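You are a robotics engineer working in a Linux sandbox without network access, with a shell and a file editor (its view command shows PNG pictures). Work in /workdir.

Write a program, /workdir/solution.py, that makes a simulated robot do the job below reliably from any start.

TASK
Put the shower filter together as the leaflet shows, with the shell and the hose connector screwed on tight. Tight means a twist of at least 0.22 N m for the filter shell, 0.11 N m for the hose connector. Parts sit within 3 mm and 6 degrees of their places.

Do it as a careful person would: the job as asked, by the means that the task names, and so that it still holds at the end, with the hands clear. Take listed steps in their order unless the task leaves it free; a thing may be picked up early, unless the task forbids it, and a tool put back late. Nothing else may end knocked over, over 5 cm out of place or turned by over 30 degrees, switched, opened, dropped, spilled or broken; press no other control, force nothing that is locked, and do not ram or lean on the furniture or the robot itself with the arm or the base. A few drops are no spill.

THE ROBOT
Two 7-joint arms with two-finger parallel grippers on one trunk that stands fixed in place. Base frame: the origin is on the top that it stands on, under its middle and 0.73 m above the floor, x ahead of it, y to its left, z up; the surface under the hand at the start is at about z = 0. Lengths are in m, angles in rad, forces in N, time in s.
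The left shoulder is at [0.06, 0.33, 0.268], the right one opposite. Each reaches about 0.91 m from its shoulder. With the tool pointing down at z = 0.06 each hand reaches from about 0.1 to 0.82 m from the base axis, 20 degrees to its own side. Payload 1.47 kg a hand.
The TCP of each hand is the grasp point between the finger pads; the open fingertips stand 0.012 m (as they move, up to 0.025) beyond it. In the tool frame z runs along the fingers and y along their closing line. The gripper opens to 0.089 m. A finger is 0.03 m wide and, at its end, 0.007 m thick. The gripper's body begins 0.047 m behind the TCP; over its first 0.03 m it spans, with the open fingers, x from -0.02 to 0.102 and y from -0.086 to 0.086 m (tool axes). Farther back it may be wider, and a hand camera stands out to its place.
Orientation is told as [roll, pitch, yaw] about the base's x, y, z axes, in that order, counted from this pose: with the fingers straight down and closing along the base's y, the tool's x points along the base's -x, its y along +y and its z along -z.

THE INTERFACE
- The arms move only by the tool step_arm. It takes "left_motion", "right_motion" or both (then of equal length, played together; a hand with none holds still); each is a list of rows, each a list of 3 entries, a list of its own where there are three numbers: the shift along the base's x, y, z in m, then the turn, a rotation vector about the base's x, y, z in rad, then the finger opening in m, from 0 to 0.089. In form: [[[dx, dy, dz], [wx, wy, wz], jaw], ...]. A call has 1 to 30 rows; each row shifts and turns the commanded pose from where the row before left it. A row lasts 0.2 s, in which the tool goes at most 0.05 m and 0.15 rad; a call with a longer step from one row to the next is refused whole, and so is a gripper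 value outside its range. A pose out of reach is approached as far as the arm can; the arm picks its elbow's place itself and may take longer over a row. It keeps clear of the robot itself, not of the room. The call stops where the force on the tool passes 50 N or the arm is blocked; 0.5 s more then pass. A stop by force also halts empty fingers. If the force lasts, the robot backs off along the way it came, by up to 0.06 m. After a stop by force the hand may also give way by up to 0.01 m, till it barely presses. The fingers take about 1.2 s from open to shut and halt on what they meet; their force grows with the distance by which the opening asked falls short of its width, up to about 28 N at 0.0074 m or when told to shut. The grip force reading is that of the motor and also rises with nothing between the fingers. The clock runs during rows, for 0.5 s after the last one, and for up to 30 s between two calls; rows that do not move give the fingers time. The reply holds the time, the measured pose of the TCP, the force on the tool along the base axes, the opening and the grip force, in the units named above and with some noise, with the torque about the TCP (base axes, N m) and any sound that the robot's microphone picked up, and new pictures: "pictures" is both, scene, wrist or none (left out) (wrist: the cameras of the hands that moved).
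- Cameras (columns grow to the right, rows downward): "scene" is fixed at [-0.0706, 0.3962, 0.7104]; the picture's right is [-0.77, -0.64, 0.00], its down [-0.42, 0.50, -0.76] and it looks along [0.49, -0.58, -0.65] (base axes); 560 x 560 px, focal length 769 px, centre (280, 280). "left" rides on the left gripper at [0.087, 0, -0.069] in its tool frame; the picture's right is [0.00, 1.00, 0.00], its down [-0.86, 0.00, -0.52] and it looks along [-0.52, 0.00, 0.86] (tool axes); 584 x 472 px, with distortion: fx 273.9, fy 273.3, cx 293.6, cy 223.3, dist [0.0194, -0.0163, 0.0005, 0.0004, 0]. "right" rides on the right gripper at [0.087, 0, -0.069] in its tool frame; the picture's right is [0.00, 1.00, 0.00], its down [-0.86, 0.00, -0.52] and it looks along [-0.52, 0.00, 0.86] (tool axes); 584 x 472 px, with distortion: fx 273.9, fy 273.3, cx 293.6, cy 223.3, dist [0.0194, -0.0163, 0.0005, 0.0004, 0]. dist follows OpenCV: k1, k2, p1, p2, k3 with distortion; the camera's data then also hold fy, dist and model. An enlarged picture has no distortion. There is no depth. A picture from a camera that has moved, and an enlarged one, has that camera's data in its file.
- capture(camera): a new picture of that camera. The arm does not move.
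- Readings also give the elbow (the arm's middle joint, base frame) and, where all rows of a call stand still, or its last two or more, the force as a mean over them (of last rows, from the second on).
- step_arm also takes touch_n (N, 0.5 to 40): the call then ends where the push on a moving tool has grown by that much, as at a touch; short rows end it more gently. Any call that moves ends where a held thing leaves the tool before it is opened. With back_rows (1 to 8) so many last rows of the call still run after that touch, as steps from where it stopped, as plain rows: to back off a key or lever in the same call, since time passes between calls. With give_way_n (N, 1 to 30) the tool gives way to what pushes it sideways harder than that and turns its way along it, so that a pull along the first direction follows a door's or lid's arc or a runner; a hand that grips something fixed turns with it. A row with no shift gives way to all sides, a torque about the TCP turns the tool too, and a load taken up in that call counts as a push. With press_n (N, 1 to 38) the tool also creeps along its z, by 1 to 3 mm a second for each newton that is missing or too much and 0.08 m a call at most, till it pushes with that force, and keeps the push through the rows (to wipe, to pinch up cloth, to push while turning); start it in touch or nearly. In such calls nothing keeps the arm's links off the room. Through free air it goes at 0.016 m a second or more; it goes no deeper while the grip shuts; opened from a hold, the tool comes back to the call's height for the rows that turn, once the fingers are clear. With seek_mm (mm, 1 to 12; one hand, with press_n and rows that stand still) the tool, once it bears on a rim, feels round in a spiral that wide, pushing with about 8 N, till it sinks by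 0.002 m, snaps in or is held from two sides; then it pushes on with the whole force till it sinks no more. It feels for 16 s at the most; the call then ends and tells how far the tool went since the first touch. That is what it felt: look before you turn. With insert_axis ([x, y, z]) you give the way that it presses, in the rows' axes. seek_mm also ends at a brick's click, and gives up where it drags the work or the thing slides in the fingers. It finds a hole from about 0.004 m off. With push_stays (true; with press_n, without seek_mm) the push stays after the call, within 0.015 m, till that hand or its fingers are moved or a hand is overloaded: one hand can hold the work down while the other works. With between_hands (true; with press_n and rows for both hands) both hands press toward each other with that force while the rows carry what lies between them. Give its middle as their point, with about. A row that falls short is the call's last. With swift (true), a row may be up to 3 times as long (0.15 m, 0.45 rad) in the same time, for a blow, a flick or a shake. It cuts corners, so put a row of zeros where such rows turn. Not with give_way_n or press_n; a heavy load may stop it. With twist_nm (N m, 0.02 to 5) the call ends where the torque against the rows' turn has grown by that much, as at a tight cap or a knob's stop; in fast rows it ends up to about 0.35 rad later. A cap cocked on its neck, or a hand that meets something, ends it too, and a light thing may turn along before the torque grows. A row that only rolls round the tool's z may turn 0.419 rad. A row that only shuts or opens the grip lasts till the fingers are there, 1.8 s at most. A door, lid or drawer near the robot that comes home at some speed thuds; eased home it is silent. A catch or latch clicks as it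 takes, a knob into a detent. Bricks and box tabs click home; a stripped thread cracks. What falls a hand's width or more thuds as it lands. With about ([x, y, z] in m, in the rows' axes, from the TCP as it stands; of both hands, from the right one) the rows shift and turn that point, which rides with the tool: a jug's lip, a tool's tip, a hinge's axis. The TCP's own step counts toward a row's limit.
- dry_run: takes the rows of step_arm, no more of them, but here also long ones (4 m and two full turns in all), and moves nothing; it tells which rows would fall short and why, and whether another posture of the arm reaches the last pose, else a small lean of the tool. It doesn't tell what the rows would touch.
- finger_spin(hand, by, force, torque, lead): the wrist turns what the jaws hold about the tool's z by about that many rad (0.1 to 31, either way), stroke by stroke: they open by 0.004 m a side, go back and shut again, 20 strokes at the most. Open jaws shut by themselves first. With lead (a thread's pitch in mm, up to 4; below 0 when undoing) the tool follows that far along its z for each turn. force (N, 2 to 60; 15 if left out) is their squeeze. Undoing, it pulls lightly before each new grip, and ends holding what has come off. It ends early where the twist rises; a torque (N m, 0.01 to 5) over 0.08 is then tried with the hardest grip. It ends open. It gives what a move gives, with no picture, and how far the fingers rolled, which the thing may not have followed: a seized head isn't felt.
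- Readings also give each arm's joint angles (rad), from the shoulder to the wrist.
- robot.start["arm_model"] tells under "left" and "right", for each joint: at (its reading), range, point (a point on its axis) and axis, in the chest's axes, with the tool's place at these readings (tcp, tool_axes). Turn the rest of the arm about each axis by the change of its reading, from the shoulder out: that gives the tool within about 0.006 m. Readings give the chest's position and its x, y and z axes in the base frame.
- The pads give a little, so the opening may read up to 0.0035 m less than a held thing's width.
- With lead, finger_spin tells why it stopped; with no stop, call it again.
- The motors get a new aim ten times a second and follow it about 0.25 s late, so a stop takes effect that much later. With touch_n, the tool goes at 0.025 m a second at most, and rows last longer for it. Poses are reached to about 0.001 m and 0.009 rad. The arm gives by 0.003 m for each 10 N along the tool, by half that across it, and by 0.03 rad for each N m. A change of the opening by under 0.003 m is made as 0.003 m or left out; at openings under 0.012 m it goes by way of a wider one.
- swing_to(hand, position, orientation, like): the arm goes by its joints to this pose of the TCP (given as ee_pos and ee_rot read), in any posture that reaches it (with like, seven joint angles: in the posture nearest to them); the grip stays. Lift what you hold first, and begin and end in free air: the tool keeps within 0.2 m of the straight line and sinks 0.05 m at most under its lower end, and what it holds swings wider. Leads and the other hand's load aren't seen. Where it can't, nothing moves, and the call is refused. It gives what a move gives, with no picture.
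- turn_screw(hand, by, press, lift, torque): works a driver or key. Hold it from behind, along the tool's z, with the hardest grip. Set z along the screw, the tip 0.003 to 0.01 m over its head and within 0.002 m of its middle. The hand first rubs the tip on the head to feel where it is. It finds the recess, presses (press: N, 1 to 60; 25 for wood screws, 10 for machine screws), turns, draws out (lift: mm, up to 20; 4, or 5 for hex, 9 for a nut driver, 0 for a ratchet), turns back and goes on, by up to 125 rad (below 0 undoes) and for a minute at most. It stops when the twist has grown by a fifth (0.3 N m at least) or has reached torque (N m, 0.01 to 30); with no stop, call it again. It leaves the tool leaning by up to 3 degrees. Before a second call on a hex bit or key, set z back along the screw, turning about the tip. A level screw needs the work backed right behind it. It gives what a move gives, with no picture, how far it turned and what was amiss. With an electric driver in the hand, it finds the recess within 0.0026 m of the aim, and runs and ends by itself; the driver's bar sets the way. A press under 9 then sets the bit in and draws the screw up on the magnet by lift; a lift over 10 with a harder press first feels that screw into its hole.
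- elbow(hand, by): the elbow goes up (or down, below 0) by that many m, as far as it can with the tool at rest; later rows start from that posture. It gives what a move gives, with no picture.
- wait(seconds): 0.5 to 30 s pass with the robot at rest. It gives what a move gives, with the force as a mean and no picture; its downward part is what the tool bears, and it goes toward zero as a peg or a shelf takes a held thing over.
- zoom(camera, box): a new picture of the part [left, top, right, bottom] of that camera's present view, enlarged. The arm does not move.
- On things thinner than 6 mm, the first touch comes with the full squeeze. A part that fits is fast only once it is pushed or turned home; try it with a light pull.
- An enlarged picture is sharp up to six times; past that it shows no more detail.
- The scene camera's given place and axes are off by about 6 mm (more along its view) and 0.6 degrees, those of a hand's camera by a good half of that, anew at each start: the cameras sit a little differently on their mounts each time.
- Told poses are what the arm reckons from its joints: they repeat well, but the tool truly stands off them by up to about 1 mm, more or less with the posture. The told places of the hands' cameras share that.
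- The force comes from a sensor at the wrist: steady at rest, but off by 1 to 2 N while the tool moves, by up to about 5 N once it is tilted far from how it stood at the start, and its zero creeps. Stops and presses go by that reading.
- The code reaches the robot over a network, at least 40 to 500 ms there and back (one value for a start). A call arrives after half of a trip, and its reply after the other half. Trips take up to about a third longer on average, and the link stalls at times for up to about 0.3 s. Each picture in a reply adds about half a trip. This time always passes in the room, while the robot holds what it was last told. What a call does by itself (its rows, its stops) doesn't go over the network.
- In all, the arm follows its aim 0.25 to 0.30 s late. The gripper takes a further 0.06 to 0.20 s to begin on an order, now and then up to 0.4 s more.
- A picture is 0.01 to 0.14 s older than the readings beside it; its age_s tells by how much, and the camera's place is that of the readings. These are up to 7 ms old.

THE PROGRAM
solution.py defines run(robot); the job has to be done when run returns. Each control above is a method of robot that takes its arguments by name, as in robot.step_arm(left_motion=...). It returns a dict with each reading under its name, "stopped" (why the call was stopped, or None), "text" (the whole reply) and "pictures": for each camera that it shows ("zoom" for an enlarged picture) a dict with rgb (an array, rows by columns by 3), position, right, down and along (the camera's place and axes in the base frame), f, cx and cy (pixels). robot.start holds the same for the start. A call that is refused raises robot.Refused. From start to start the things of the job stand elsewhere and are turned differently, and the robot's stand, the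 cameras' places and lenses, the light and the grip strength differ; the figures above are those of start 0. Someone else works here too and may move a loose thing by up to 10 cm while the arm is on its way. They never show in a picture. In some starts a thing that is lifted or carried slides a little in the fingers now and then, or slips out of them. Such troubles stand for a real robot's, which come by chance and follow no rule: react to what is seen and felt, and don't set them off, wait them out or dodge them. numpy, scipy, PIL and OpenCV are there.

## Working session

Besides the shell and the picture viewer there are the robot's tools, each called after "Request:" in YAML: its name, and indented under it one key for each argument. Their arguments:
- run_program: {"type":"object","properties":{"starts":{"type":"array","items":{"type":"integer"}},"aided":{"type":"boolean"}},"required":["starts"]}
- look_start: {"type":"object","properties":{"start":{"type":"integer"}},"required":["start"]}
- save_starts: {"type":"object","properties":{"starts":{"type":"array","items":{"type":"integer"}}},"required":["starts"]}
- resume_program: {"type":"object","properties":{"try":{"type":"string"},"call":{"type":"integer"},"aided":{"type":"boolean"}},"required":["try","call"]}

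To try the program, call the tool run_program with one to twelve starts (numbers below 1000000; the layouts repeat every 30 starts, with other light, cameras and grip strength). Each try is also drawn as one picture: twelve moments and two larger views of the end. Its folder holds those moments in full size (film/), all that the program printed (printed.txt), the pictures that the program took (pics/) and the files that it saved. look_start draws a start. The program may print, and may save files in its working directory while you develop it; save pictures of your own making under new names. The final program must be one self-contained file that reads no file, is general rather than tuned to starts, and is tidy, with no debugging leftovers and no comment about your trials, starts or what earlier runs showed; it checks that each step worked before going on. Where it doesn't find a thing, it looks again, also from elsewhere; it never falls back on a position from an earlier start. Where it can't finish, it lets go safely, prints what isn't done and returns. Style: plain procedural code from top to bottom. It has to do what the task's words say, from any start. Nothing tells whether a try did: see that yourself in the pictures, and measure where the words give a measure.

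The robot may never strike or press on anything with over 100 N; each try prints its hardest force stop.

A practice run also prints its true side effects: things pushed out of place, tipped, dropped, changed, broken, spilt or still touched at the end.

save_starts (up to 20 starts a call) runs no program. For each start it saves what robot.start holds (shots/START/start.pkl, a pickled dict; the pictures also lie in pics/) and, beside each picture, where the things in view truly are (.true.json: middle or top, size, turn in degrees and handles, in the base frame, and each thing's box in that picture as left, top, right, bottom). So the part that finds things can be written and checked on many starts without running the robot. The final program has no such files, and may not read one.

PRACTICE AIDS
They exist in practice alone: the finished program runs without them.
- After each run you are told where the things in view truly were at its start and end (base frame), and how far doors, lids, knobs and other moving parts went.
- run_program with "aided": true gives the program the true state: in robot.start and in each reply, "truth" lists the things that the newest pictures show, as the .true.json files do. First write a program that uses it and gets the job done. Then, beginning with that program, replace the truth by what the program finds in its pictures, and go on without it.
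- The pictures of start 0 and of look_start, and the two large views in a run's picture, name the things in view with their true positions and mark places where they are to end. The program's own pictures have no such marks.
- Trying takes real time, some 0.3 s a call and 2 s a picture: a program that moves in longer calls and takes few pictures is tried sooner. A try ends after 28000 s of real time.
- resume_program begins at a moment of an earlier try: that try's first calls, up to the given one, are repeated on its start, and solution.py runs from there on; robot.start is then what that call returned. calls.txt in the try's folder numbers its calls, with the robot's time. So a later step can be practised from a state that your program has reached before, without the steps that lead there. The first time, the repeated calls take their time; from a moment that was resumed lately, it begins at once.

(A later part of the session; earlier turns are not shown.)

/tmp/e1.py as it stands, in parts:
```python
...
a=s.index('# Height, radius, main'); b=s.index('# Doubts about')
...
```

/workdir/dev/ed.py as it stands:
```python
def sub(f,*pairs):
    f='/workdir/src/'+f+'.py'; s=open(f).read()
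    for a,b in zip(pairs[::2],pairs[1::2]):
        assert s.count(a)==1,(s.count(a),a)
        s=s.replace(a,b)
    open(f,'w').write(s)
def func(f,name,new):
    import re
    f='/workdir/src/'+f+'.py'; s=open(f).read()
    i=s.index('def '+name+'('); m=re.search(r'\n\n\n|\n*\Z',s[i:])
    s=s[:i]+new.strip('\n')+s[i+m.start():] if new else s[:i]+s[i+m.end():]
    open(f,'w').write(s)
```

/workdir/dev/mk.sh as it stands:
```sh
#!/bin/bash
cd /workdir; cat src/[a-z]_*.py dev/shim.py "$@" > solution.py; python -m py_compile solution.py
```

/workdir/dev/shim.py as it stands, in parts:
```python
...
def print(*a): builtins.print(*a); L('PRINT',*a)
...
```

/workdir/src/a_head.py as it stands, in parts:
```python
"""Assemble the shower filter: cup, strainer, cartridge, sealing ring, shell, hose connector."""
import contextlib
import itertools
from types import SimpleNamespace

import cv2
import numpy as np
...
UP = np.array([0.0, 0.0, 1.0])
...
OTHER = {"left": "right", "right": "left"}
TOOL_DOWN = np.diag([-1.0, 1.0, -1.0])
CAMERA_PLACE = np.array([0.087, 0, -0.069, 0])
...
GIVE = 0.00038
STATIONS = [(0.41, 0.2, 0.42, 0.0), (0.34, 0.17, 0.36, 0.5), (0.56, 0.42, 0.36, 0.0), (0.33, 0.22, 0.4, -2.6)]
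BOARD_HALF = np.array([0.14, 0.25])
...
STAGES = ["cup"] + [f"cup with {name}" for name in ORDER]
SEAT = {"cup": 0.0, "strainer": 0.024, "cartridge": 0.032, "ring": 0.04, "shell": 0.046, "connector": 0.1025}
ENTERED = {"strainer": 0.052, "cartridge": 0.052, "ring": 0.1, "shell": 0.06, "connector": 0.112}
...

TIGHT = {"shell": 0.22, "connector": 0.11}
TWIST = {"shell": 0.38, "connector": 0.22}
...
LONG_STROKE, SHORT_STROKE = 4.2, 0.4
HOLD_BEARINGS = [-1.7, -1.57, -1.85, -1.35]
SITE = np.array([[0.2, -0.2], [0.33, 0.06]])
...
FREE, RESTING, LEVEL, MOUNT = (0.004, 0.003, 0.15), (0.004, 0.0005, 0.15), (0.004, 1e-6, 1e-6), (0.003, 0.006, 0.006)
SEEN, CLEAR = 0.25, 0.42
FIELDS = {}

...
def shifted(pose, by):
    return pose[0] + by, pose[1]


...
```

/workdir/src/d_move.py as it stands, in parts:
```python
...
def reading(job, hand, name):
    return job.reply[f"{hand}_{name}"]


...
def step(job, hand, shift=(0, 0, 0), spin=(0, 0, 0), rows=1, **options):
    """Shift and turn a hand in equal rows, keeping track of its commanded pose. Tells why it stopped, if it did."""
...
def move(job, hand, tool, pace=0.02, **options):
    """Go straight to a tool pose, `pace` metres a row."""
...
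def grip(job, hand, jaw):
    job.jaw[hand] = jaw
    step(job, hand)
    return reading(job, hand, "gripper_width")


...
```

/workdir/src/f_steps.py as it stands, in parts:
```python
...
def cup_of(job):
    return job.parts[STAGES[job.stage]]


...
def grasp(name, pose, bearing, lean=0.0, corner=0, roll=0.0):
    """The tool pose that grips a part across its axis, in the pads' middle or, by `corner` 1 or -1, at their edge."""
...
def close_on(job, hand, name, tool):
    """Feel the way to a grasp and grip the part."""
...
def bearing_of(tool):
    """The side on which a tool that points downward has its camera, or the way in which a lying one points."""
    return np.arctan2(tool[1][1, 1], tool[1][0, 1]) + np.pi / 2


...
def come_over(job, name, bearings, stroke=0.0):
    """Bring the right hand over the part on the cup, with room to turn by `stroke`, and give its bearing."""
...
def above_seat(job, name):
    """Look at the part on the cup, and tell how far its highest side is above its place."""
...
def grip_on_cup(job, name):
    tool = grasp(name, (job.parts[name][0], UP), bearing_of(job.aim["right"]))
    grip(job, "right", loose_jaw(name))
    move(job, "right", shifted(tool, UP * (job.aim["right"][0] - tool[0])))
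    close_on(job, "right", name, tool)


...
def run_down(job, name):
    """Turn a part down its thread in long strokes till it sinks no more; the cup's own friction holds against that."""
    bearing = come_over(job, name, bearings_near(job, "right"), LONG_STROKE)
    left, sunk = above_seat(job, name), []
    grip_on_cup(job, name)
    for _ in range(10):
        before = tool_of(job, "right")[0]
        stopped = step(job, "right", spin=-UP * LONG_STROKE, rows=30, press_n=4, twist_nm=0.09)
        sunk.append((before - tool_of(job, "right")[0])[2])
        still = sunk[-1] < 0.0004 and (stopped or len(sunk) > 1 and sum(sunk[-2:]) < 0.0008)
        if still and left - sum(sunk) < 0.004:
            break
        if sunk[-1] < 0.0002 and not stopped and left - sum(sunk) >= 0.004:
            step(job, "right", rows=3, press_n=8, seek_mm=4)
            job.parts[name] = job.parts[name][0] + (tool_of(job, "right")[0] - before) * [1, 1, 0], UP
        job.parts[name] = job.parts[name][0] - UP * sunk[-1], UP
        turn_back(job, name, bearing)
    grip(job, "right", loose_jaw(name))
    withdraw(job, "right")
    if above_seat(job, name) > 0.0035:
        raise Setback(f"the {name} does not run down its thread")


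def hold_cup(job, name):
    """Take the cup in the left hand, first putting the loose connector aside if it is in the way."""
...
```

Request:
run_program:
  starts: [218,219,220,221,222,223,224,225]
  aided: true

```text
start 218: the program ran to its end; ended at 691 s after 335 calls; force stops 0; side effects: none; picture: runs/056_start218/film.png
truly, at the start (base frame, m): filter cup middle [0.277, -0.148, 0.038], turned 131.0 degrees; strainer middle [0.239, 0.086, 0.035], turned 17.0 degrees; pleated cartridge middle [0.407, -0.124, 0.039], turned -110.0 degrees; sealing ring middle [0.243, -0.252, 0.02], turned -91.0 degrees; filter shell middle [0.358, -0.007, 0.045], turned 32.0 degrees; hose connector middle [0.377, -0.198, 0.028], turned -5.0 degrees; shower filter leaflet middle [0.59, -0.094, 0.133], turned -91.0 degrees; teal work board middle [0.3, -0.128, 0.009], turned -91.0 degrees
truly, at the end (base frame, m): filter cup middle [0.281, -0.146, 0.038], turned -115.0 degrees; pleated cartridge middle [0.28, -0.146, 0.071], turned 3.0 degrees; sealing ring middle [0.281, -0.146, 0.053], turned 18.0 degrees; filter shell middle [0.281, -0.146, 0.09], turned 106.0 degrees; hose connector middle [0.281, -0.146, 0.13], turned 136.0 degrees; face cloth middle [0.462, 0.443, 0.018], its own corners [[0.519, 0.445, 0.003], [0.496, 0.342, 0.018], [0.442, 0.321, 0.029], [0.519, 0.56, 0.003]], 29% lying open
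Trying again: the fingers did not close on the strainer.
The shell is tightened with 0.46 N m.
The connector is tightened with 0.29 N m.
The filter is put together.

start 219: the program ran to its end; ended at 672 s after 323 calls; force stops 0; side effects: none; picture: runs/056_start219/film.png
truly, at the start (base frame, m): filter cup middle [0.239, -0.026, 0.038], turned -53.0 degrees; strainer middle [0.166, 0.149, 0.035], turned 130.0 degrees; pleated cartridge middle [0.385, 0.083, 0.039], turned 104.0 degrees; sealing ring middle [0.207, -0.13, 0.02], turned -87.0 degrees; filter shell middle [0.31, -0.135, 0.045], turned 100.0 degrees; hose connector middle [0.382, -0.015, 0.028], turned 51.0 degrees; shower filter leaflet middle [0.544, 0.013, 0.133], turned -91.0 degrees; teal work board middle [0.255, -0.002, 0.009], turned -87.0 degrees
truly, at the end (base frame, m): filter cup middle [0.247, -0.023, 0.038], turned -55.0 degrees; pleated cartridge middle [0.247, -0.024, 0.071], turned 99.0 degrees; sealing ring middle [0.247, -0.023, 0.053], turned -87.0 degrees; filter shell middle [0.247, -0.023, 0.09], turned 94.0 degrees; hose connector middle [0.247, -0.023, 0.13], turned 153.0 degrees; face cloth middle [0.412, 0.543, 0.018], its own corners [[0.47, 0.545, 0.003], [0.446, 0.441, 0.018], [0.392, 0.421, 0.029], [0.469, 0.659, 0.003]], 29% lying open
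The shell is tightened with 0.41 N m.
The connector is tightened with 0.33 N m.
The filter is put together.

start 220: the program ran to its end; ended at 723 s after 383 calls; force stops 0; side effects: none; picture: runs/056_start220/film.png
truly, at the start (base frame, m): filter cup middle [0.281, -0.043, 0.038], turned 111.0 degrees; strainer middle [0.28, 0.229, 0.035], turned 81.0 degrees; pleated cartridge middle [0.443, 0.196, 0.039], turned -101.0 degrees; sealing ring middle [0.269, -0.132, 0.02], turned -89.0 degrees; filter shell middle [0.399, -0.103, 0.045], turned -117.0 degrees; hose connector middle [0.386, 0.052, 0.028], turned 65.0 degrees; shower filter leaflet middle [0.596, -0.022, 0.133], turned -90.0 degrees; teal work board middle [0.322, -0.006, 0.009], turned -89.0 degrees
truly, at the end (base frame, m): filter cup middle [0.283, -0.042, 0.038], turned 152.0 degrees; strainer middle [0.284, -0.042, 0.059], turned 122.0 degrees; pleated cartridge middle [0.284, -0.042, 0.071], turned -61.0 degrees; sealing ring middle [0.283, -0.042, 0.053], turned -48.0 degrees; filter shell middle [0.283, -0.042, 0.09], turned 9.0 degrees; hose connector middle [0.283, -0.042, 0.13], turned 160.0 degrees; face cloth middle [0.462, 0.543, 0.018], its own corners [[0.52, 0.545, 0.003], [0.496, 0.441, 0.018], [0.442, 0.421, 0.029], [0.519, 0.659, 0.003]], 29% lying open
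Trying again: the shell is not where it was seen.
The shell is tightened with 0.39 N m.
The connector is tightened with 0.26 N m.
The filter is put together.

start 221: the program ran to its end; ended at 840 s after 433 calls; force stops 0; side effects: none; picture: runs/056_start221/film.png
truly, at the start (base frame, m): filter cup middle [0.277, 0.087, 0.038], turned -154.0 degrees; pleated cartridge middle [0.379, 0.207, 0.039], turned 151.0 degrees; sealing ring middle [0.204, -0.077, 0.02], turned -91.0 degrees; filter shell middle [0.329, -0.158, 0.045], turned 87.0 degrees; hose connector middle [0.332, -0.086, 0.028], turned 37.0 degrees; shower filter leaflet middle [0.538, 0.001, 0.133], turned -89.0 degrees; teal work board middle [0.262, 0.046, 0.009], turned -91.0 degrees; face cloth middle [0.412, 0.543, 0.018], its own corners [[0.47, 0.545, 0.003], [0.446, 0.441, 0.018], [0.392, 0.421, 0.029], [0.469, 0.659, 0.003]], 29% lying open
truly, at the end (base frame, m): filter cup middle [0.289, 0.032, 0.038], turned 95.0 degrees; pleated cartridge middle [0.29, 0.033, 0.071], turned 55.0 degrees; sealing ring middle [0.289, 0.032, 0.053], turned 175.0 degrees; filter shell middle [0.289, 0.032, 0.09], turned -13.0 degrees; hose connector middle [0.289, 0.032, 0.13], turned 7.0 degrees; face cloth middle [0.412, 0.543, 0.018], its own corners [[0.47, 0.545, 0.003], [0.446, 0.441, 0.018], [0.392, 0.421, 0.029], [0.469, 0.659, 0.003]], 29% lying open
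The shell is tightened with 0.46 N m.
The connector is tightened with 0.28 N m.
The filter is put together.

start 222: the program ran to its end; ended at 830 s after 415 calls; force stops 0; side effects: none; picture: runs/056_start222/film.png
truly, at the start (base frame, m): filter cup middle [0.375, -0.32, 0.028], turned 33.0 degrees; strainer middle [0.204, -0.002, 0.035], turned -15.0 degrees; pleated cartridge middle [0.444, 0.075, 0.039], turned -97.0 degrees; sealing ring middle [0.257, -0.169, 0.02], turned -91.0 degrees; filter shell middle [0.365, -0.188, 0.045], turned -43.0 degrees; hose connector middle [0.363, -0.037, 0.028], turned -168.0 degrees; shower filter leaflet middle [0.59, -0.05, 0.133], turned -90.0 degrees; teal work board middle [0.314, -0.045, 0.009], turned -91.0 degrees
truly, at the end (base frame, m): filter cup middle [0.301, 0.04, 0.038], turned -31.0 degrees; pleated cartridge middle [0.302, 0.039, 0.071], turned -175.0 degrees; sealing ring middle [0.301, 0.04, 0.053], turned -171.0 degrees; filter shell middle [0.301, 0.04, 0.09], turned -127.0 degrees; hose connector middle [0.301, 0.04, 0.13], turned -31.0 degrees; face cloth middle [0.462, 0.493, 0.018], its own corners [[0.52, 0.495, 0.003], [0.496, 0.391, 0.018], [0.442, 0.371, 0.029], [0.519, 0.609, 0.003]], 29% lying open
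The shell is tightened with 0.38 N m.
The connector is tightened with 0.23 N m.
The filter is put together.

start 223: the program ran to its end; ended at 1101 s after 508 calls; force stops 0; side effects: none; picture: runs/056_start223/film.png
truly, at the start (base frame, m): filter cup middle [0.29, 0.002, 0.038], turned 46.0 degrees; strainer middle [0.245, 0.184, 0.035], turned -159.0 degrees; pleated cartridge middle [0.451, -0.106, 0.039], turned 10.0 degrees; sealing ring middle [0.265, -0.125, 0.02], turned -90.0 degrees; filter shell middle [0.351, -0.203, 0.045], turned -151.0 degrees; hose connector middle [0.429, -0.004, 0.028], turned 36.0 degrees; teal work board middle [0.32, 0.0, 0.009], turned -90.0 degrees; shower filter leaflet middle [0.599, -0.009, 0.133], turned -90.0 degrees
truly, at the end (base frame, m): filter cup middle [0.29, -0.005, 0.038], turned -29.0 degrees; strainer middle [0.29, -0.005, 0.059], turned 126.0 degrees; pleated cartridge middle [0.291, -0.005, 0.071], turned -65.0 degrees; sealing ring middle [0.29, -0.005, 0.053], turned -164.0 degrees; filter shell middle [0.29, -0.005, 0.09], turned -95.0 degrees; hose connector middle [0.29, -0.005, 0.13], turned 174.0 degrees; face cloth middle [0.462, 0.543, 0.018], its own corners [[0.52, 0.545, 0.003], [0.496, 0.441, 0.018], [0.442, 0.421, 0.029], [0.519, 0.659, 0.003]], 29% lying open
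The shell is tightened with 0.52 N m.
Trying again: the connector does not get tight.
The connector is tightened with 0.23 N m.
The filter is put together.

start 224: the program ran to its end; ended at 891 s after 413 calls; force stops 0; side effects: none; picture: runs/056_start224/film.png
truly, at the start (base frame, m): filter cup middle [0.319, 0.089, 0.038], turned 8.0 degrees; strainer middle [0.23, 0.002, 0.035], turned 43.0 degrees; pleated cartridge middle [0.45, 0.139, 0.039], turned 72.0 degrees; sealing ring middle [0.247, -0.137, 0.02], turned -93.0 degrees; filter shell middle [0.357, -0.184, 0.045], turned 18.0 degrees; hose connector middle [0.439, 0.05, 0.028], turned -65.0 degrees; shower filter leaflet middle [0.595, -0.046, 0.133], turned -91.0 degrees; teal work board middle [0.309, -0.015, 0.009], turned -93.0 degrees
truly, at the end (base frame, m): filter cup middle [0.326, -0.037, 0.038], turned 117.0 degrees; strainer middle [0.326, -0.037, 0.059], turned 147.0 degrees; pleated cartridge middle [0.326, -0.038, 0.071], turned 175.0 degrees; sealing ring middle [0.326, -0.037, 0.053], turned 15.0 degrees; filter shell middle [0.326, -0.037, 0.09], turned 33.0 degrees; hose connector middle [0.326, -0.037, 0.13], turned -72.0 degrees; face cloth middle [0.462, 0.493, 0.018], its own corners [[0.52, 0.495, 0.003], [0.496, 0.391, 0.018], [0.442, 0.371, 0.029], [0.519, 0.609, 0.003]], 29% lying open
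Trying again: the cup did not come up with the hand.
Trying again: the shell did not come up with the hand.
The shell is tightened with 0.51 N m.
The connector is tightened with 0.25 N m.
The filter is put together.

start 225: the program ran to its end; ended at 989 s after 483 calls; force stops 0; side effects: none; picture: runs/056_start225/film.png
truly, at the start (base frame, m): filter cup middle [0.343, 0.29, 0.038], turned -9.0 degrees; strainer middle [0.171, 0.113, 0.035], turned 158.0 degrees; pleated cartridge middle [0.302, 0.027, 0.039], turned 32.0 degrees; sealing ring middle [0.215, -0.075, 0.02], turned -90.0 degrees; filter shell middle [0.388, 0.055, 0.045], turned 128.0 degrees; hose connector middle [0.336, 0.206, 0.028], turned 106.0 degrees; shower filter leaflet middle [0.555, 0.056, 0.133], turned -90.0 degrees; teal work board middle [0.27, 0.05, 0.009], turned -90.0 degrees; face cloth middle [0.412, 0.593, 0.018], its own corners [[0.47, 0.595, 0.003], [0.446, 0.491, 0.018], [0.392, 0.471, 0.029], [0.469, 0.709, 0.003]], 29% lying open
truly, at the end (base frame, m): filter cup middle [0.218, 0.033, 0.038], turned -43.0 degrees; sealing ring middle [0.218, 0.033, 0.053], turned 29.0 degrees; filter shell middle [0.218, 0.033, 0.09], turned -157.0 degrees; hose connector middle [0.218, 0.033, 0.13], turned -101.0 degrees; face cloth middle [0.412, 0.593, 0.018], its own corners [[0.47, 0.595, 0.003], [0.446, 0.491, 0.018], [0.392, 0.471, 0.029], [0.469, 0.709, 0.003]], 29% lying open
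Trying again: the cup did not come up with the hand.
Trying again: the cup did not come up with the hand.
The shell is tightened with 0.49 N m.
The connector is tightened with 0.22 N m.
The filter is put together.
```

```bash
cd /workdir && grep -nE "run_down conn|tighten conn|Trying" runs/056_start223/log.txt | cut -c1-80; a=$(grep "run_down conn" runs/056_start223/log.txt | head -1 | awk '{print $1}'); dev/ev 056_start223 $((a-6)) 508 | cut -c1-200 | grep -v "touch=4" | head -40
```

```text
389: 244 596  run_down connector
432: 273 679  tighten connector
569: 407 867 PRINT Trying again: the connector does not get tight.
592: 422 921  run_down connector
636: 452 1000  tighten connector
 238 575 HELD connector 0.59 [316.5 44.3 145.0] tilt 0.3 err[0.4 0.3 -0.5] t1 d[-0.1 0.2 -0.5] was [316.6 44.1 144.4] tilt 0.2 err[0.6 0.1 -1.1] t1
 239 575 SEE cup with shell 0.87 1 [290.1 0.7 10.0] tilt 0.0 err[0.1 0.7 -0.0] t0
 241 584 .step_ r touch=2.5 [290.2 0.8 143.3] [0.00 0.02 1.04] F[0.6 0.0 0.8] M[-0.04 0.04 0.00] w29.6 g28 conn[290 0 135] y-54 t1 cup[290 -1 38] y104
 242 591 .step_ r press=5 twist=0.08 [290.8 -0.4 143.2] [0.00 0.01 3.12] F[1.4 0.0 4.9] M[-0.07 0.05 0.00] w29.6 g28 conn[290 -1 134] y66 t1 cup[292 -
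 244 596 run_down connector
 246 602 SEE connector 0.43 1 [291.6 -0.2 114.1] tilt 0.8 err[-0.1 0.7 -2.4] t0
 249 607 SEE connector 0.50 2 [291.8 -0.2 114.4] tilt 0.6 err[-0.1 0.6 -2.1] t0
 254 624 .step_ r press=4 twist=0.09 [291.7 0.3 141.3] [-0.00 -0.01 -2.64] F[-0.9 -0.3 3.6] M[-0.09 0.04 0.00] w29.6 g28 conn[292 0 133] y-175 t0 cup[
 259 644 .step_ r press=4 twist=0.09 [292.6 -0.9 140.8] [0.01 0.01 -2.64] F[1.0 -1.3 3.9] M[-0.06 -0.01 -0.01] w29.6 g28 conn[291 -2 132] y-56 t1 cup[
 262 648 SEE connector 0.52 1 [292.3 -2.9 113.9] tilt 0.3 err[0.3 1.1 -0.6] t0
 265 653 SEE connector 0.56 2 [292.4 -2.7 114.6] tilt 0.8 err[0.6 1.2 0.1] t0
 273 679 tighten connector
 275 683 SEE connector 0.49 1 [293.4 -4.0 114.2] tilt 0.7 err[1.3 0.2 -0.3] t0
 278 688 SEE connector 0.55 2 [293.6 -3.8 115.3] tilt 1.2 err[1.4 -0.1 0.8] t0
 407 867 PRINT Trying again: the connector does not get tight.
 421 891 FOUND cup with shell [294.9 -4.2 10.4] tilt 1.1 err[2.5 0.1 0.4] t0
 421 891 FOUND connector [294.4 -4.2 112.9] tilt 1.4 err[2.0 -0.4 -0.6] t0
 421 891 add_part connector
 422 921 run_down connector
 425 928 SEE connector 0.45 1 [291.3 -4.5 112.3] tilt 1.4 err[-0.4 -0.1 -1.2] t0
 428 933 SEE connector 0.46 2 [291.4 -3.8 111.9] tilt 0.8 err[-0.3 0.2 -1.6] t0
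 433 951 .step_ r press=4 twist=0.09 [292.1 -3.6 138.8] [-2.73] F[0.0 -1.5 6.1] M[-0.11 0.02 0.03] w29.2 g28 conn[292 -4 130] y-142 t0 cup[292 -5 38] 
 438 966 .step_ r press=4 twist=0.09 [291.0 -2.8 138.9] [0.97] F[0.8 0.1 0.5] M[-0.10 -0.06 -0.02] w29.6 g28 conn[291 -4 130] y-171 t0 cup[291 -4 38] 
 441 969 SEE connector 0.54 1 [290.4 -3.8 112.4] tilt 0.8 err[-0.6 -0.0 -0.1] t0
 444 974 SEE connector 0.58 2 [290.6 -3.5 111.3] tilt 0.7 err[-0.4 0.3 -1.2] t0
 452 1000 tighten connector
 454 1003 SEE connector 0.48 1 [292.0 -4.5 113.2] tilt 0.4 err[1.9 -0.5 0.7] t0
 457 1009 SEE connector 0.49 2 [291.9 -4.4 112.7] tilt 0.1 err[1.9 -0.4 0.2] t0
 488 1052 PRINT The connector is tightened with 0.23 N m.
 502 1078 FOUND cup with connector [289.3 -5.6 10.1] tilt 0.3 err[-0.7 -0.4 0.1] t0
 508 1101 PRINT The filter is put together.
 508 1101 END cpu 99 rss 395
```

```bash
cd /workdir && W=230 dev/lg 056_start223 250 260 | cut -c1-230; W=170 dev/lg 056_start223 395 407 | cut -c1-170 | tail -6; grep -h "press=4 twist" runs/056_start2*/log.txt | grep "conn\[" | awk '{print $1,$9}' | tr -d ']' | paste -sd' ' | cut -c1-900
```

```text
 252 614 .step_ r touch=4 [292.0 -0.2 141.7] [1.56] F[0.2 0.5 0.3] M[-0.07 0.01 -0.01] w43.9 g0 conn[292 -1 134] y66 t0 cup[292 -1 38] y73 t0
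 253 616 .step_ r [291.9 -0.3 141.8] [1.56] F[-0.1 0.5 0.5] M[-0.07 0.01 -0.01] w29.6 g28 conn[292 -1 134] y66 t0 cup[292 -1 38] y73 t0
 254 624 .step_ r press=4 twist=0.09 [291.7 0.3 141.3] [-0.00 -0.01 -2.64] F[-0.9 -0.3 3.6] M[-0.09 0.04 0.00] w29.6 g28 conn[292 0 133] y-175 t0 cup[291 -1 38] y70 t0
 257 634 .step_ r touch=4 [292.1 -1.3 140.9] [0.01 0.01 1.56] F[0.5 0.4 0.2] M[-0.06 0.06 -0.02] w43.9 g0 conn[291 -1 133] y-175 t0 cup[291 -1 38] y70 t0
 258 636 .step_ r [291.9 -1.3 140.9] [0.01 0.01 1.56] F[0.0 0.4 0.5] M[-0.05 0.03 -0.01] w29.6 g28 conn[292 -1 133] y-175 t0 cup[292 -1 38] y70 t0
 259 644 .step_ r press=4 twist=0.09 [292.6 -0.9 140.8] [0.01 0.01 -2.64] F[1.0 -1.3 3.9] M[-0.06 -0.01 -0.01] w29.6 g28 conn[291 -2 132] y-56 t1 cup[292 -4 38] y43 t1
 403 861 .step_ r [293.2 -3.9 142.2] [-0.01 -0.02 1.49] F[0.1 0.7 0.3] M[-0.07 0.00 0.00] w29.6 g28 conn[292 -4 131] y105 t0 cup[292 -4 38] y43 t0
 404 863 .step_ r [293.3 -3.9 142.2] [-0.01 -0.02 1.44] F[0.2 0.5 0.4] M[-0.04 0.03 0.01] w29.6 g28 conn[292 -4 131] y103 t0 cup[292 -4 38] y43 t0
 405 864 .step_ r [293.2 -3.9 142.2] [-0.01 -0.02 1.40] F[0.3 0.5 0.3] M[-0.06 0.03 0.01] w29.6 g28 conn[292 -4 131] y101 t0 cup[292 -4 38] y43 t0
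 406 865 .step_ r [293.2 -3.9 142.1] [-0.01 -0.02 1.36] F[0.8 0.1 0.4] M[-0.03 0.03 0.01] w29.6 g28 conn[292 -4 131] y98 t0 cup[292 -4 38] y43 t0
 407 867 PRINT Trying again: the connector does not get tight.
 407 867 let_go
257 143.3 262 142.1 267 141.0 272 140.6 277 141.2 245 145.5 250 145.7 255 144.0 260 143.8 265 143.7 291 142.1 296 141.4 301 140.7 306 139.2 311 136.5 330 142.5 335 141.0 340 140.5 345 139.3 350 137.5 355 136.3 360 136.1 365 135.8 313 143.5 318 143.7 323 144.0 328 139.4 333 138.8 338 136.7 343 137.5 254 141.3 259 140.8 433 138.8 438 138.9 311 142.5 316 140.6 321 139.2 326 137.9 331 137.0 336 137.2 341 137.0 379 143.2 384 141.8 389 139.2 394 139.5 399 138.7 404 139.3 409 138.4 414 138.1
```

```bash
cd /workdir && sed -i 's/stopped or len(sunk) > 1 and sum/stopped or len(sunk) > 3 and sum/' src/f_steps.py; cat dev/res.py; ls runs/056_start222/job_* | tail -20 | xargs -n1 basename | paste -sd' '; grep -E "PRINT" runs/056_start222/log.txt; a=$(grep "tighten shell" runs/056_start222/log.txt | awk '{print $1}'); W=150 dev/lg 056_start222 $((a+8)) $((a+30)) | cut -c1-150 | head -14;  a=$(grep "tighten conn" runs/056_start222/log.txt | awk '{print $1}'); W=150 dev/lg 056_start222 $((a+8)) $((a+22)) | cut -c1-150 | head -14
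```

```text
# res.py jobfile [code]: solution.py that goes on from a saved job
import sys,base64,subprocess
b=base64.b64encode(open(sys.argv[1],'rb').read())
code=sys.argv[2] if len(sys.argv)>2 else "for name in ORDER[job.stage:]: add_part(job,name)"
if code.endswith('.py'): code=open(code).read()
open('/tmp/res.py','w').write(f'''
import base64
CODE={code!r}
def MAIN(robot):
    job=D.job=SimpleNamespace(**dict(dict(done=False,dead_ends=dict.fromkeys(SIDE,0),missed=[],cast={{h:np.zeros(2) for h in SIDE}}),**pickle.loads(base64.b64decode({b!r}))),robot=robot); D.calls={int(sys.argv[1].split('job_')[1].split('_')[0])}
    job.reply=robot.wait(seconds=0.5)
    exec(CODE,globals()|dict(job=job,robot=robot))
''')
subprocess.run(['dev/mk.sh','/tmp/res.py'])
job_115_put_on.pkl job_123_seat_ring.pkl job_184_add_part.pkl job_184_take.pkl job_192_put_on.pkl job_205_run_down.pkl job_256_tighten.pkl job_25_add_part.pkl job_25_take.pkl job_277_add_part.pkl job_277_take.pkl job_289_put_on.pkl job_302_run_down.pkl job_358_tighten.pkl job_409_let_go.pkl job_42_take.pkl job_51_put_on.pkl job_71_add_part.pkl job_71_take.pkl job_79_put_on.pkl
 270 536   PRINT The shell is tightened with 0.38 N m.
 392 790   PRINT The connector is tightened with 0.23 N m.
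 415 830 PRINT The filter is put together.
 265 530 .step_ r touch=4 [298.7 40.4 99.5] [1.64] F[0.4 0.6 0.4] M[-0.10 0.04 0.01] w72.5 g0 shel[299 40 91] y9 t0 cup[299 40 38] y102 t0
 266 532 .step_ r [298.9 40.3 99.8] [1.64] F[0.9 0.8 0.5] M[0.00 -0.08 0.05] w59.2 g25 shel[299 40 90] y9 t0 cup[299 40 38] y102 t0
 267 533 .step_ r [298.5 40.3 99.8] [1.59] F[0.0 -0.4 0.9] M[-0.02 0.00 0.41] w59.2 g24 shel[299 40 90] y6 t0 cup[299 40 38] y101 t0
 268 534 .step_ r [298.5 40.3 99.8] [1.59] F[0.3 0.3 0.5] M[-0.10 0.15 0.32] w59.2 g24 shel[299 40 90] y6 t0 cup[299 40 38] y101 t0
 269 535 .step_ r [298.5 40.0 99.8] [1.56] F[0.4 -0.9 0.8] M[-0.04 0.02 0.39] w59.2 g24 shel[299 40 90] y6 t0 cup[299 40 38] y101 t0
 270 536 PRINT The shell is tightened with 0.38 N m.
 277 548 add_part connector
 277 548 take connector
 283 559 SEE connector 0.55 1 [363.2 -36.8 10.0] tilt 0.0 err[0.2 0.2 -0.5] t0
 284 559 SEE cup with shell 0.79 1 [298.8 40.0 10.0] tilt 0.0 err[-0.2 -0.0 0.0] t0
 286 564 .step_ r touch=4 [363.6 -37.0 37.5] [2.62] F[0.4 0.5 0.6] M[-0.08 0.04 0.01] w44.0 g0 conn[363 -37 28] y-168 t0 cup[299 40 38] y102 t0
 367 766 .step_ r touch=4 [300.9 39.6 139.6] [1.64] F[0.2 0.6 0.7] M[-0.10 0.02 -0.02] w43.5 g0 conn[301 40 130] y-14 t0 cup[301 40 38] y-31 t0
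 368 768 .step_ r [300.5 39.6 139.4] [1.64] F[0.0 0.5 0.9] M[-0.10 0.05 -0.02] w29.5 g25 conn[301 40 130] y-14 t0 cup[301 40 38] y-31 t0
 369 769 .step_ r [300.4 39.6 139.4] [1.60] F[0.4 0.6 0.6] M[-0.09 0.05 0.11] w29.5 g25 conn[301 40 130] y-15 t0 cup[301 40 38] y-31 t0
 370 770 .step_ r [300.4 39.6 139.4] [1.58] F[0.2 0.3 0.6] M[-0.06 0.02 0.10] w29.5 g25 conn[301 40 130] y-17 t0 cup[301 40 38] y-31 t0
 371 770 .step_ r [300.2 39.6 139.5] [1.55] F[0.3 0.2 0.7] M[-0.04 0.02 0.12] w29.5 g25 conn[301 40 130] y-18 t0 cup[301 40 38] y-31 t0
 372 771 .step_ r [300.2 39.6 139.5] [1.52] F[0.5 0.7 0.8] M[-0.11 0.05 0.12] w29.5 g25 conn[301 40 130] y-20 t0 cup[301 40 38] y-31 t0
 373 772 .step_ r [300.2 39.6 139.5] [1.50] F[0.3 0.4 0.8] M[-0.07 0.01 0.14] w29.5 g25 conn[301 40 130] y-21 t0 cup[301 40 38] y-31 t0
 374 773 .step_ r [300.1 39.6 139.5] [1.48] F[0.2 0.6 1.1] M[-0.11 -0.01 0.15] w29.5 g25 conn[301 40 130] y-22 t0 cup[301 40 38] y-31 t0
 375 774 .step_ r [300.1 39.6 139.5] [1.46] F[0.6 0.4 0.9] M[-0.07 0.05 0.15] w29.5 g25 conn[301 40 130] y-23 t0 cup[301 40 38] y-31 t0
 376 775 .step_ r [300.1 39.6 139.4] [1.44] F[0.2 0.3 0.7] M[-0.05 0.00 0.17] w29.5 g25 conn[301 40 130] y-24 t0 cup[301 40 38] y-31 t0
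 377 776 .step_ r [300.0 39.6 139.4] [1.42] F[0.4 0.3 1.0] M[-0.05 0.02 0.17] w29.5 g24 conn[301 40 130] y-25 t0 cup[301 40 38] y-31 t0
 378 776 .step_ r [300.0 39.6 139.4] [1.40] F[0.7 0.7 0.4] M[-0.10 0.05 0.18] w29.5 g25 conn[301 40 130] y-26 t0 cup[301 40 38] y-31 t0
 379 777 .step_ r [300.0 39.6 139.4] [1.39] F[0.7 0.7 0.4] M[-0.10 0.06 0.18] w29.5 g25 conn[301 40 130] y-27 t0 cup[301 40 38] y-31 t0
 380 778 .step_ r [299.9 39.6 139.4] [1.37] F[0.7 0.8 0.6] M[-0.11 0.07 0.18] w29.5 g26 conn[301 40 130] y-28 t0 cup[301 40 38] y-31 t0
```

```bash
cd /workdir && cat > dev/undo.py <<'EOF'
foot=cup_of(job)[0]
hold_cup(job,'connector')
away=bearing_of(job.aim['left'])
job.parts={STAGES[4]:(foot,UP),'connector':(foot+UP*SEAT['connector'],UP)}; job.stage=4
b=come_over(job,'connector',away+np.array([-0.2,0,-0.4]),-0.4); above_seat(job,'connector')
for name in ('connector','shell'):
    zero=reading(job,'right','moment')[2]
    if name=='connector': grip_on_cup(job,name)
    else:
        grip(job,'right',0.073); t=grasp(STAGES[5],cup_of(job),b); move(job,'right',shifted(t,UP*0.03)); close_on(job,'right','shell',t)
    M=[]
    for i in range(22):
        step(job,'right',spin=UP*0.012); M.append(zero-reading(job,'right','moment')[2])
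    print(name,'undo torque:',' '.join('%.2f'%m for m in M)); grip(job,'right',0.073)
EOF
python dev/res.py runs/056_start222/job_409_let_go.pkl dev/undo.py
```

```text
(no output)
```

Request:
resume_program:
  try: "056_start222"
  call: 409
  aided: true

```text
start 222: the program ran to its end; ended at 901 s after 73 calls; force stops 0; side effects: filter cup is still touched; filter seal is still touched; picture: runs/057_start222/film.png
truly, at the start (base frame, m): filter cup middle [0.375, -0.32, 0.028], turned 33.0 degrees; strainer middle [0.204, -0.002, 0.035], turned -15.0 degrees; pleated cartridge middle [0.444, 0.075, 0.039], turned -97.0 degrees; sealing ring middle [0.257, -0.169, 0.02], turned -91.0 degrees; filter shell middle [0.365, -0.188, 0.045], turned -43.0 degrees; hose connector middle [0.363, -0.037, 0.028], turned -168.0 degrees; shower filter leaflet middle [0.59, -0.05, 0.133], turned -90.0 degrees; teal work board middle [0.314, -0.045, 0.009], turned -91.0 degrees
truly, at the end (base frame, m): filter cup middle [0.299, 0.04, 0.038], turned -32.0 degrees; pleated cartridge middle [0.3, 0.039, 0.071], turned -176.0 degrees; sealing ring middle [0.299, 0.04, 0.053], turned -172.0 degrees; filter shell middle [0.299, 0.04, 0.091], turned -112.0 degrees; hose connector middle [0.299, 0.04, 0.13], turned -4.0 degrees; teal work board middle [0.314, -0.045, 0.009], turned -91.0 degrees; shower filter leaflet middle [0.59, -0.05, 0.133], turned -90.0 degrees
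connector undo torque: 0.11 0.20 0.18 0.18 0.18 0.20 0.19 0.16 0.20 0.19 0.20 0.20 0.19 0.19 0.10 0.16 0.18 0.12 0.16 0.16 0.08 0.13
shell undo torque: 0.20 0.33 0.27 0.12 0.18 0.07 -0.02 -0.04 0.02 0.01 0.04 0.04 0.01 -0.02 -0.03 0.00 -0.03 -0.03 -0.03 0.02 0.04 0.04
```

```bash
cd /workdir && cat src/[a-z]_*.py > /tmp/all.py && awk 'length>120{print FILENAME":"FNR": "$0}' src/*.py; python - <<'EOF'
import re,ast
s=open('/tmp/all.py').read(); t=ast.parse(s)
names=[n.name for n in t.body if isinstance(n,(ast.FunctionDef,ast.ClassDef))]+[x.id for n in t.body if isinstance(n,ast.Assign) for x in ast.walk(n.targets[0]) if isinstance(x,ast.Name)]
print([n for n in names if len(re.findall(r'\b'+n+r'\b',s))<2])
for f in t.body:
    if isinstance(f,ast.FunctionDef):
        st={x.id for x in ast.walk(f) if isinstance(x,ast.Name) and isinstance(x.ctx,ast.Store)}|{a.arg for a in f.args.args}
        ld={x.id for x in ast.walk(f) if isinstance(x,ast.Name) and isinstance(x.ctx,ast.Load)}
        if st-ld-{'_'}: print(f.name,st-ld)
EOF
grep -n "  # \|^# " src/*.py | grep -v -- "-----" | cut -c1-170
```

```text
src/a_head.py:148:     return [(np.column_stack([r, z]) / 1000 + [0, seat], np.array(edge, bool), tint) for seat, r, z, edge, tint in columns]
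src/f_steps.py:308:     """Press on the part on the cup with the fingertips, drawing them in from `aside`; tells their height over `level`."""
[]
src/a_head.py:28:# Every part is a body of revolution. Its half section is a list of corners in mm:
src/a_head.py:29:# (radius, height, whether the corner shows as an edge, colour of the face up to the next corner).
src/a_head.py:30:# A pose is (middle of the foot, unit axis).
src/a_head.py:64:# Height, radius, main colour and its height, and the grasp: width, height, depth behind the fingertips.
src/a_head.py:81:# Doubts about a pose: sideways, up (for a camera, along its view) and in its turn.
src/a_head.py:86:# Each colour is a stretch in the plane (log red/green, log blue/green): its two ends and its width.
src/e_find.py:44:    colours[(colours == "steel") & (outward[:, 2] < 0.45)] = ""  # these faces mirror the table
src/e_find.py:55:        if name == "shell" and stub.any():  # only its stub tells the shell's top from its mouth
src/e_find.py:285:        job.stage -= 1  # the part fitted last may have come off
src/f_steps.py:322:        grip(job, "right", 0.07)  # fingers that have slid down its sides would lift the cup by it
```

```bash
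cd /workdir && cat > /tmp/ed9.py <<'EOF'
exec(open('/workdir/dev/ed.py').read())
sub('a_head','''    return [(np.column_stack([r, z]) / 1000 + [0, seat], np.array(edge, bool), tint) for seat, r, z, edge, tint in columns]''',
'''    return [(np.column_stack([r, z]) / 1000 + [0, seat], np.array(edges, bool), tints)
            for seat, r, z, edges, tints in columns]''',
'''"""Assemble the shower filter: cup, strainer, cartridge, sealing ring, shell, hose connector."""''',
'''"""Assemble the shower filter: cup, strainer, cartridge, sealing ring, shell, hose connector.

The parts are found by fitting their outlines to the pictures of the hands' cameras, and are stacked on the cup in
the leaflet's order. For the shell and the connector the left hand holds the cup while the right one tightens by the
measured twist. A step that fails raises Setback; the robot then lets go, looks over the table and goes on from there.
"""''',
'''TOOL_DOWN = np.diag''','''
# The robot: tool axes, hand camera, the boxes round its mast, the widest opening and the arm's give (m/N).
TOOL_DOWN = np.diag''',
'''STATIONS = [''','''
# Where the hands look over the table from (x, y to their own side, z, bearing), and the sizes of the furniture.
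STATIONS = [''',
'''SEAT = {''','''
# Heights of a part's foot over the cup's: when it is home, when it has found its way in, and to which it is lowered.
SEAT = {''',
'''TIGHT = {''','''# The twist that is asked and the one that is aimed at (N m), the wrist's stiffness (N m/rad) and its strokes.
TIGHT = {''',
'''HOLD_BEARINGS = [''','''
# The ways from which the left hand holds the cup, where the cup may stand for that, and the lane kept free for it.
HOLD_BEARINGS = [''',
'''SEEN, CLEAR = 0.25, 0.42
FIELDS = {}''','''
# Ratings from which a part counts as seen and as plainly seen, and the store of the parts' distance fields.
SEEN, CLEAR = 0.25, 0.42
FIELDS = {}''')
sub('f_steps','''Press on the part on the cup with the fingertips, drawing them in from `aside`; tells their height over `level`.''','''Press on the part on the cup, drawing the fingertips in from `aside`; tells their height over `level`.''')
EOF
python /tmp/ed9.py; awk 'length>120{print FILENAME":"FNR}' src/*.py; dev/mk.sh; rm -rf runs/04[0-6]_* runs/0[0-3]*/pics
```

```text
(no output)
```

Request:
run_program:
  starts: [226,227,228,229,230,231,232,233]
  aided: true

```text
start 226: the program ran to its end; ended at 721 s after 358 calls; force stops 0; side effects: none; picture: runs/058_start226/film.png
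truly, at the start (base frame, m): filter cup middle [0.32, 0.106, 0.038], turned 178.0 degrees; strainer middle [0.181, -0.115, 0.035], turned -180.0 degrees; pleated cartridge middle [0.418, 0.051, 0.039], turned -67.0 degrees; sealing ring middle [0.238, -0.262, 0.02], turned -90.0 degrees; filter shell middle [0.36, -0.071, 0.045], turned 134.0 degrees; hose connector middle [0.391, -0.328, 0.028], turned -89.0 degrees; shower filter leaflet middle [0.592, -0.09, 0.133], turned -86.0 degrees; teal work board middle [0.293, -0.137, 0.009], turned -90.0 degrees; face cloth middle [0.462, 0.393, 0.018], its own corners [[0.519, 0.395, 0.003], [0.496, 0.291, 0.018], [0.442, 0.271, 0.029], [0.519, 0.509, 0.003]], 29% lying open
truly, at the end (base frame, m): filter cup middle [0.236, -0.011, 0.038], turned -133.0 degrees; strainer middle [0.235, -0.011, 0.059], turned -133.0 degrees; pleated cartridge middle [0.235, -0.011, 0.071], turned -22.0 degrees; sealing ring middle [0.236, -0.011, 0.053], turned -43.0 degrees; filter shell middle [0.236, -0.011, 0.09], turned -137.0 degrees; hose connector middle [0.236, -0.011, 0.13], turned 19.0 degrees; face cloth middle [0.462, 0.393, 0.018], its own corners [[0.519, 0.395, 0.003], [0.496, 0.291, 0.018], [0.442, 0.271, 0.029], [0.519, 0.509, 0.003]], 29% lying open
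The shell is tightened with 0.40 N m.
The connector is tightened with 0.24 N m.
The filter is put together.

start 227: the program ran to its end; ended at 860 s after 412 calls; force stops 0; side effects: none; picture: runs/058_start227/film.png
truly, at the start (base frame, m): filter cup middle [0.404, 0.297, 0.029], turned -8.0 degrees; strainer middle [0.176, 0.036, 0.032], turned -67.0 degrees; pleated cartridge middle [0.39, 0.038, 0.039], turned -118.0 degrees; sealing ring middle [0.269, -0.123, 0.02], turned -91.0 degrees; filter shell middle [0.413, -0.128, 0.045], turned -119.0 degrees; hose connector middle [0.407, 0.108, 0.028], turned -158.0 degrees; shower filter leaflet middle [0.587, 0.041, 0.133], turned -90.0 degrees; teal work board middle [0.326, 0.001, 0.009], turned -91.0 degrees; face cloth middle [0.462, 0.543, 0.018], its own corners [[0.52, 0.545, 0.003], [0.496, 0.441, 0.018], [0.442, 0.421, 0.029], [0.519, 0.659, 0.003]], 29% lying open
truly, at the end (base frame, m): filter cup middle [0.288, 0.008, 0.038], turned -9.0 degrees; pleated cartridge middle [0.287, 0.007, 0.071], turned -6.0 degrees; sealing ring middle [0.288, 0.008, 0.053], turned 17.0 degrees; filter shell middle [0.288, 0.008, 0.09], turned -56.0 degrees; hose connector middle [0.288, 0.008, 0.13], turned -41.0 degrees; face cloth middle [0.462, 0.543, 0.018], its own corners [[0.52, 0.545, 0.003], [0.496, 0.441, 0.018], [0.442, 0.421, 0.029], [0.519, 0.659, 0.003]], 29% lying open
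Trying again: the cup did not come up with the hand.
The shell is tightened with 0.49 N m.
The connector is tightened with 0.24 N m.
The filter is put together.

start 228: the program ran to its end; ended at 763 s after 331 calls; force stops 0; side effects: none; picture: runs/058_start228/film.png
truly, at the start (base frame, m): filter cup middle [0.252, -0.099, 0.038], turned -57.0 degrees; strainer middle [0.189, 0.031, 0.035], turned -56.0 degrees; pleated cartridge middle [0.431, 0.098, 0.039], turned 138.0 degrees; sealing ring middle [0.265, -0.225, 0.02], turned -90.0 degrees; filter shell middle [0.407, -0.035, 0.045], turned 29.0 degrees; hose connector middle [0.432, -0.305, 0.028], turned -102.0 degrees; shower filter leaflet middle [0.588, -0.044, 0.133], turned -86.0 degrees; teal work board middle [0.32, -0.1, 0.009], turned -90.0 degrees; face cloth middle [0.462, 0.443, 0.018], its own corners [[0.519, 0.445, 0.003], [0.496, 0.341, 0.018], [0.442, 0.321, 0.029], [0.519, 0.559, 0.003]], 29% lying open
truly, at the end (base frame, m): filter cup middle [0.254, -0.097, 0.038], turned 101.0 degrees; strainer middle [0.253, -0.097, 0.059], turned 103.0 degrees; pleated cartridge middle [0.252, -0.097, 0.071], turned -64.0 degrees; sealing ring middle [0.254, -0.097, 0.053], turned 62.0 degrees; filter shell middle [0.254, -0.097, 0.09], turned -179.0 degrees; hose connector middle [0.254, -0.097, 0.13], turned -20.0 degrees; face cloth middle [0.462, 0.443, 0.018], its own corners [[0.519, 0.445, 0.003], [0.496, 0.341, 0.018], [0.442, 0.321, 0.029], [0.519, 0.559, 0.003]], 29% lying open
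The shell is tightened with 0.40 N m.
The connector is tightened with 0.26 N m.
The filter is put together.

start 229: the program ran to its end; ended at 720 s after 377 calls; force stops 0; side effects: none; picture: runs/058_start229/film.png
truly, at the start (base frame, m): filter cup middle [0.226, -0.152, 0.038], turned -88.0 degrees; strainer middle [0.161, 0.002, 0.035], turned 142.0 degrees; pleated cartridge middle [0.317, -0.092, 0.039], turned 70.0 degrees; sealing ring middle [0.215, -0.225, 0.02], turned -90.0 degrees; filter shell middle [0.339, -0.286, 0.045], turned 16.0 degrees; hose connector middle [0.37, -0.152, 0.028], turned -70.0 degrees; shower filter leaflet middle [0.546, -0.11, 0.133], turned -88.0 degrees; teal work board middle [0.27, -0.1, 0.009], turned -90.0 degrees
truly, at the end (base frame, m): filter cup middle [0.274, 0.047, 0.038], turned 70.0 degrees; pleated cartridge middle [0.274, 0.047, 0.071], turned -132.0 degrees; sealing ring middle [0.274, 0.047, 0.053], turned 65.0 degrees; filter shell middle [0.274, 0.047, 0.09], turned 81.0 degrees; hose connector middle [0.274, 0.047, 0.13], turned 43.0 degrees; face cloth middle [0.412, 0.443, 0.018], its own corners [[0.469, 0.445, 0.003], [0.446, 0.342, 0.018], [0.392, 0.321, 0.029], [0.469, 0.56, 0.003]], 29% lying open
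Trying again: the shell is not where it was seen.
The shell is tightened with 0.48 N m.
The connector is tightened with 0.30 N m.
The filter is put together.

start 230: the program ran to its end; ended at 747 s after 341 calls; force stops 0; side effects: none; picture: runs/058_start230/film.png
truly, at the start (base frame, m): filter cup middle [0.319, -0.098, 0.038], turned 89.0 degrees; strainer middle [0.192, 0.103, 0.035], turned 159.0 degrees; pleated cartridge middle [0.351, 0.128, 0.039], turned 103.0 degrees; sealing ring middle [0.236, -0.199, 0.02], turned -90.0 degrees; filter shell middle [0.378, -0.003, 0.045], turned 24.0 degrees; hose connector middle [0.412, 0.122, 0.028], turned -69.0 degrees; shower filter leaflet middle [0.589, -0.057, 0.133], turned -90.0 degrees; teal work board middle [0.291, -0.074, 0.009], turned -90.0 degrees; face cloth middle [0.462, 0.493, 0.018], its own corners [[0.52, 0.495, 0.003], [0.496, 0.391, 0.018], [0.442, 0.371, 0.029], [0.519, 0.609, 0.003]], 29% lying open
truly, at the end (base frame, m): filter cup middle [0.321, -0.097, 0.038], turned 57.0 degrees; pleated cartridge middle [0.322, -0.097, 0.071], turned 71.0 degrees; sealing ring middle [0.321, -0.097, 0.053], turned -129.0 degrees; filter shell middle [0.321, -0.097, 0.09], turned -13.0 degrees; hose connector middle [0.321, -0.097, 0.13], turned -176.0 degrees; face cloth middle [0.462, 0.493, 0.018], its own corners [[0.52, 0.495, 0.003], [0.496, 0.391, 0.018], [0.442, 0.371, 0.029], [0.519, 0.609, 0.003]], 29% lying open
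The shell is tightened with 0.38 N m.
The connector is tightened with 0.34 N m.
The filter is put together.

start 231: the program ran to its end; ended at 841 s after 354 calls; force stops 0; side effects: none; picture: runs/058_start231/film.png
truly, at the start (base frame, m): filter cup middle [0.367, 0.138, 0.038], turned 109.0 degrees; strainer middle [0.196, 0.068, 0.035], turned 148.0 degrees; pleated cartridge middle [0.359, 0.026, 0.039], turned 163.0 degrees; sealing ring middle [0.271, -0.236, 0.02], turned -86.0 degrees; filter shell middle [0.39, -0.121, 0.045], turned -64.0 degrees; hose connector middle [0.42, -0.038, 0.028], turned -174.0 degrees; teal work board middle [0.317, -0.107, 0.009], turned -86.0 degrees; shower filter leaflet middle [0.604, -0.15, 0.133], turned -90.0 degrees; face cloth middle [0.462, 0.393, 0.018], its own corners [[0.519, 0.395, 0.003], [0.496, 0.291, 0.018], [0.442, 0.271, 0.029], [0.519, 0.509, 0.003]], 29% lying open
truly, at the end (base frame, m): filter cup middle [0.259, -0.107, 0.038], turned 51.0 degrees; pleated cartridge middle [0.259, -0.108, 0.071], turned 119.0 degrees; sealing ring middle [0.259, -0.107, 0.053], turned -129.0 degrees; filter shell middle [0.259, -0.107, 0.09], turned -112.0 degrees; hose connector middle [0.259, -0.107, 0.13], turned 0.0 degrees; face cloth middle [0.462, 0.393, 0.018], its own corners [[0.519, 0.395, 0.003], [0.496, 0.291, 0.018], [0.442, 0.271, 0.029], [0.519, 0.509, 0.003]], 29% lying open
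The shell is tightened with 0.40 N m.
The connector is tightened with 0.22 N m.
The filter is put together.

start 232: the program ran to its end; ended at 1036 s after 503 calls; force stops 0; side effects: none; picture: runs/058_start232/film.png
truly, at the start (base frame, m): filter cup middle [0.405, -0.271, 0.038], turned -97.0 degrees; strainer middle [0.203, 0.012, 0.035], turned 118.0 degrees; pleated cartridge middle [0.361, -0.065, 0.039], turned -162.0 degrees; sealing ring middle [0.268, -0.158, 0.02], turned -92.0 degrees; filter shell middle [0.421, -0.185, 0.045], turned -175.0 degrees; hose connector middle [0.442, 0.038, 0.028], turned 28.0 degrees; shower filter leaflet middle [0.589, 0.082, 0.133], turned -90.0 degrees; teal work board middle [0.326, -0.035, 0.009], turned -92.0 degrees
truly, at the end (base frame, m): filter cup middle [0.316, 0.048, 0.038], turned -81.0 degrees; pleated cartridge middle [0.316, 0.047, 0.071], turned -148.0 degrees; sealing ring middle [0.316, 0.047, 0.053], turned -78.0 degrees; filter shell middle [0.316, 0.048, 0.09], turned -166.0 degrees; hose connector middle [0.316, 0.048, 0.13], turned -50.0 degrees; face cloth middle [0.462, 0.543, 0.018], its own corners [[0.519, 0.545, 0.003], [0.496, 0.442, 0.018], [0.442, 0.421, 0.029], [0.519, 0.66, 0.003]], 29% lying open
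The shell is tightened with 0.44 N m.
Trying again: the right arm was stopped on its way (stopped (right hand): the held thing left the tool; the commanded pose is now the measured one).
Trying again: the connector did not come up with the hand.
The connector is tightened with 0.23 N m.
The filter is put together.

start 233: the program ran to its end; ended at 705 s after 342 calls; force stops 0; side effects: none; picture: runs/058_start233/film.png
truly, at the start (base frame, m): filter cup middle [0.227, -0.098, 0.038], turned -132.0 degrees; strainer middle [0.226, 0.087, 0.035], turned 104.0 degrees; pleated cartridge middle [0.4, 0.115, 0.039], turned -95.0 degrees; sealing ring middle [0.215, -0.225, 0.02], turned -90.0 degrees; filter shell middle [0.385, -0.01, 0.045], turned -24.0 degrees; hose connector middle [0.398, -0.303, 0.028], turned 13.0 degrees; shower filter leaflet middle [0.544, -0.098, 0.133], turned -90.0 degrees; teal work board middle [0.27, -0.1, 0.009], turned -90.0 degrees; face cloth middle [0.412, 0.443, 0.018], its own corners [[0.469, 0.445, 0.003], [0.446, 0.342, 0.018], [0.392, 0.321, 0.029], [0.469, 0.56, 0.003]], 29% lying open
truly, at the end (base frame, m): filter cup middle [0.226, -0.099, 0.038], turned -78.0 degrees; strainer middle [0.226, -0.098, 0.059], turned 157.0 degrees; pleated cartridge middle [0.226, -0.098, 0.071], turned -42.0 degrees; sealing ring middle [0.226, -0.099, 0.053], turned -37.0 degrees; filter shell middle [0.226, -0.099, 0.09], turned -20.0 degrees; hose connector middle [0.226, -0.099, 0.13], turned -91.0 degrees; face cloth middle [0.412, 0.443, 0.018], its own corners [[0.469, 0.445, 0.003], [0.446, 0.342, 0.018], [0.392, 0.321, 0.029], [0.469, 0.56, 0.003]], 29% lying open
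The shell is tightened with 0.49 N m.
The connector is tightened with 0.23 N m.
The filter is put together.
```

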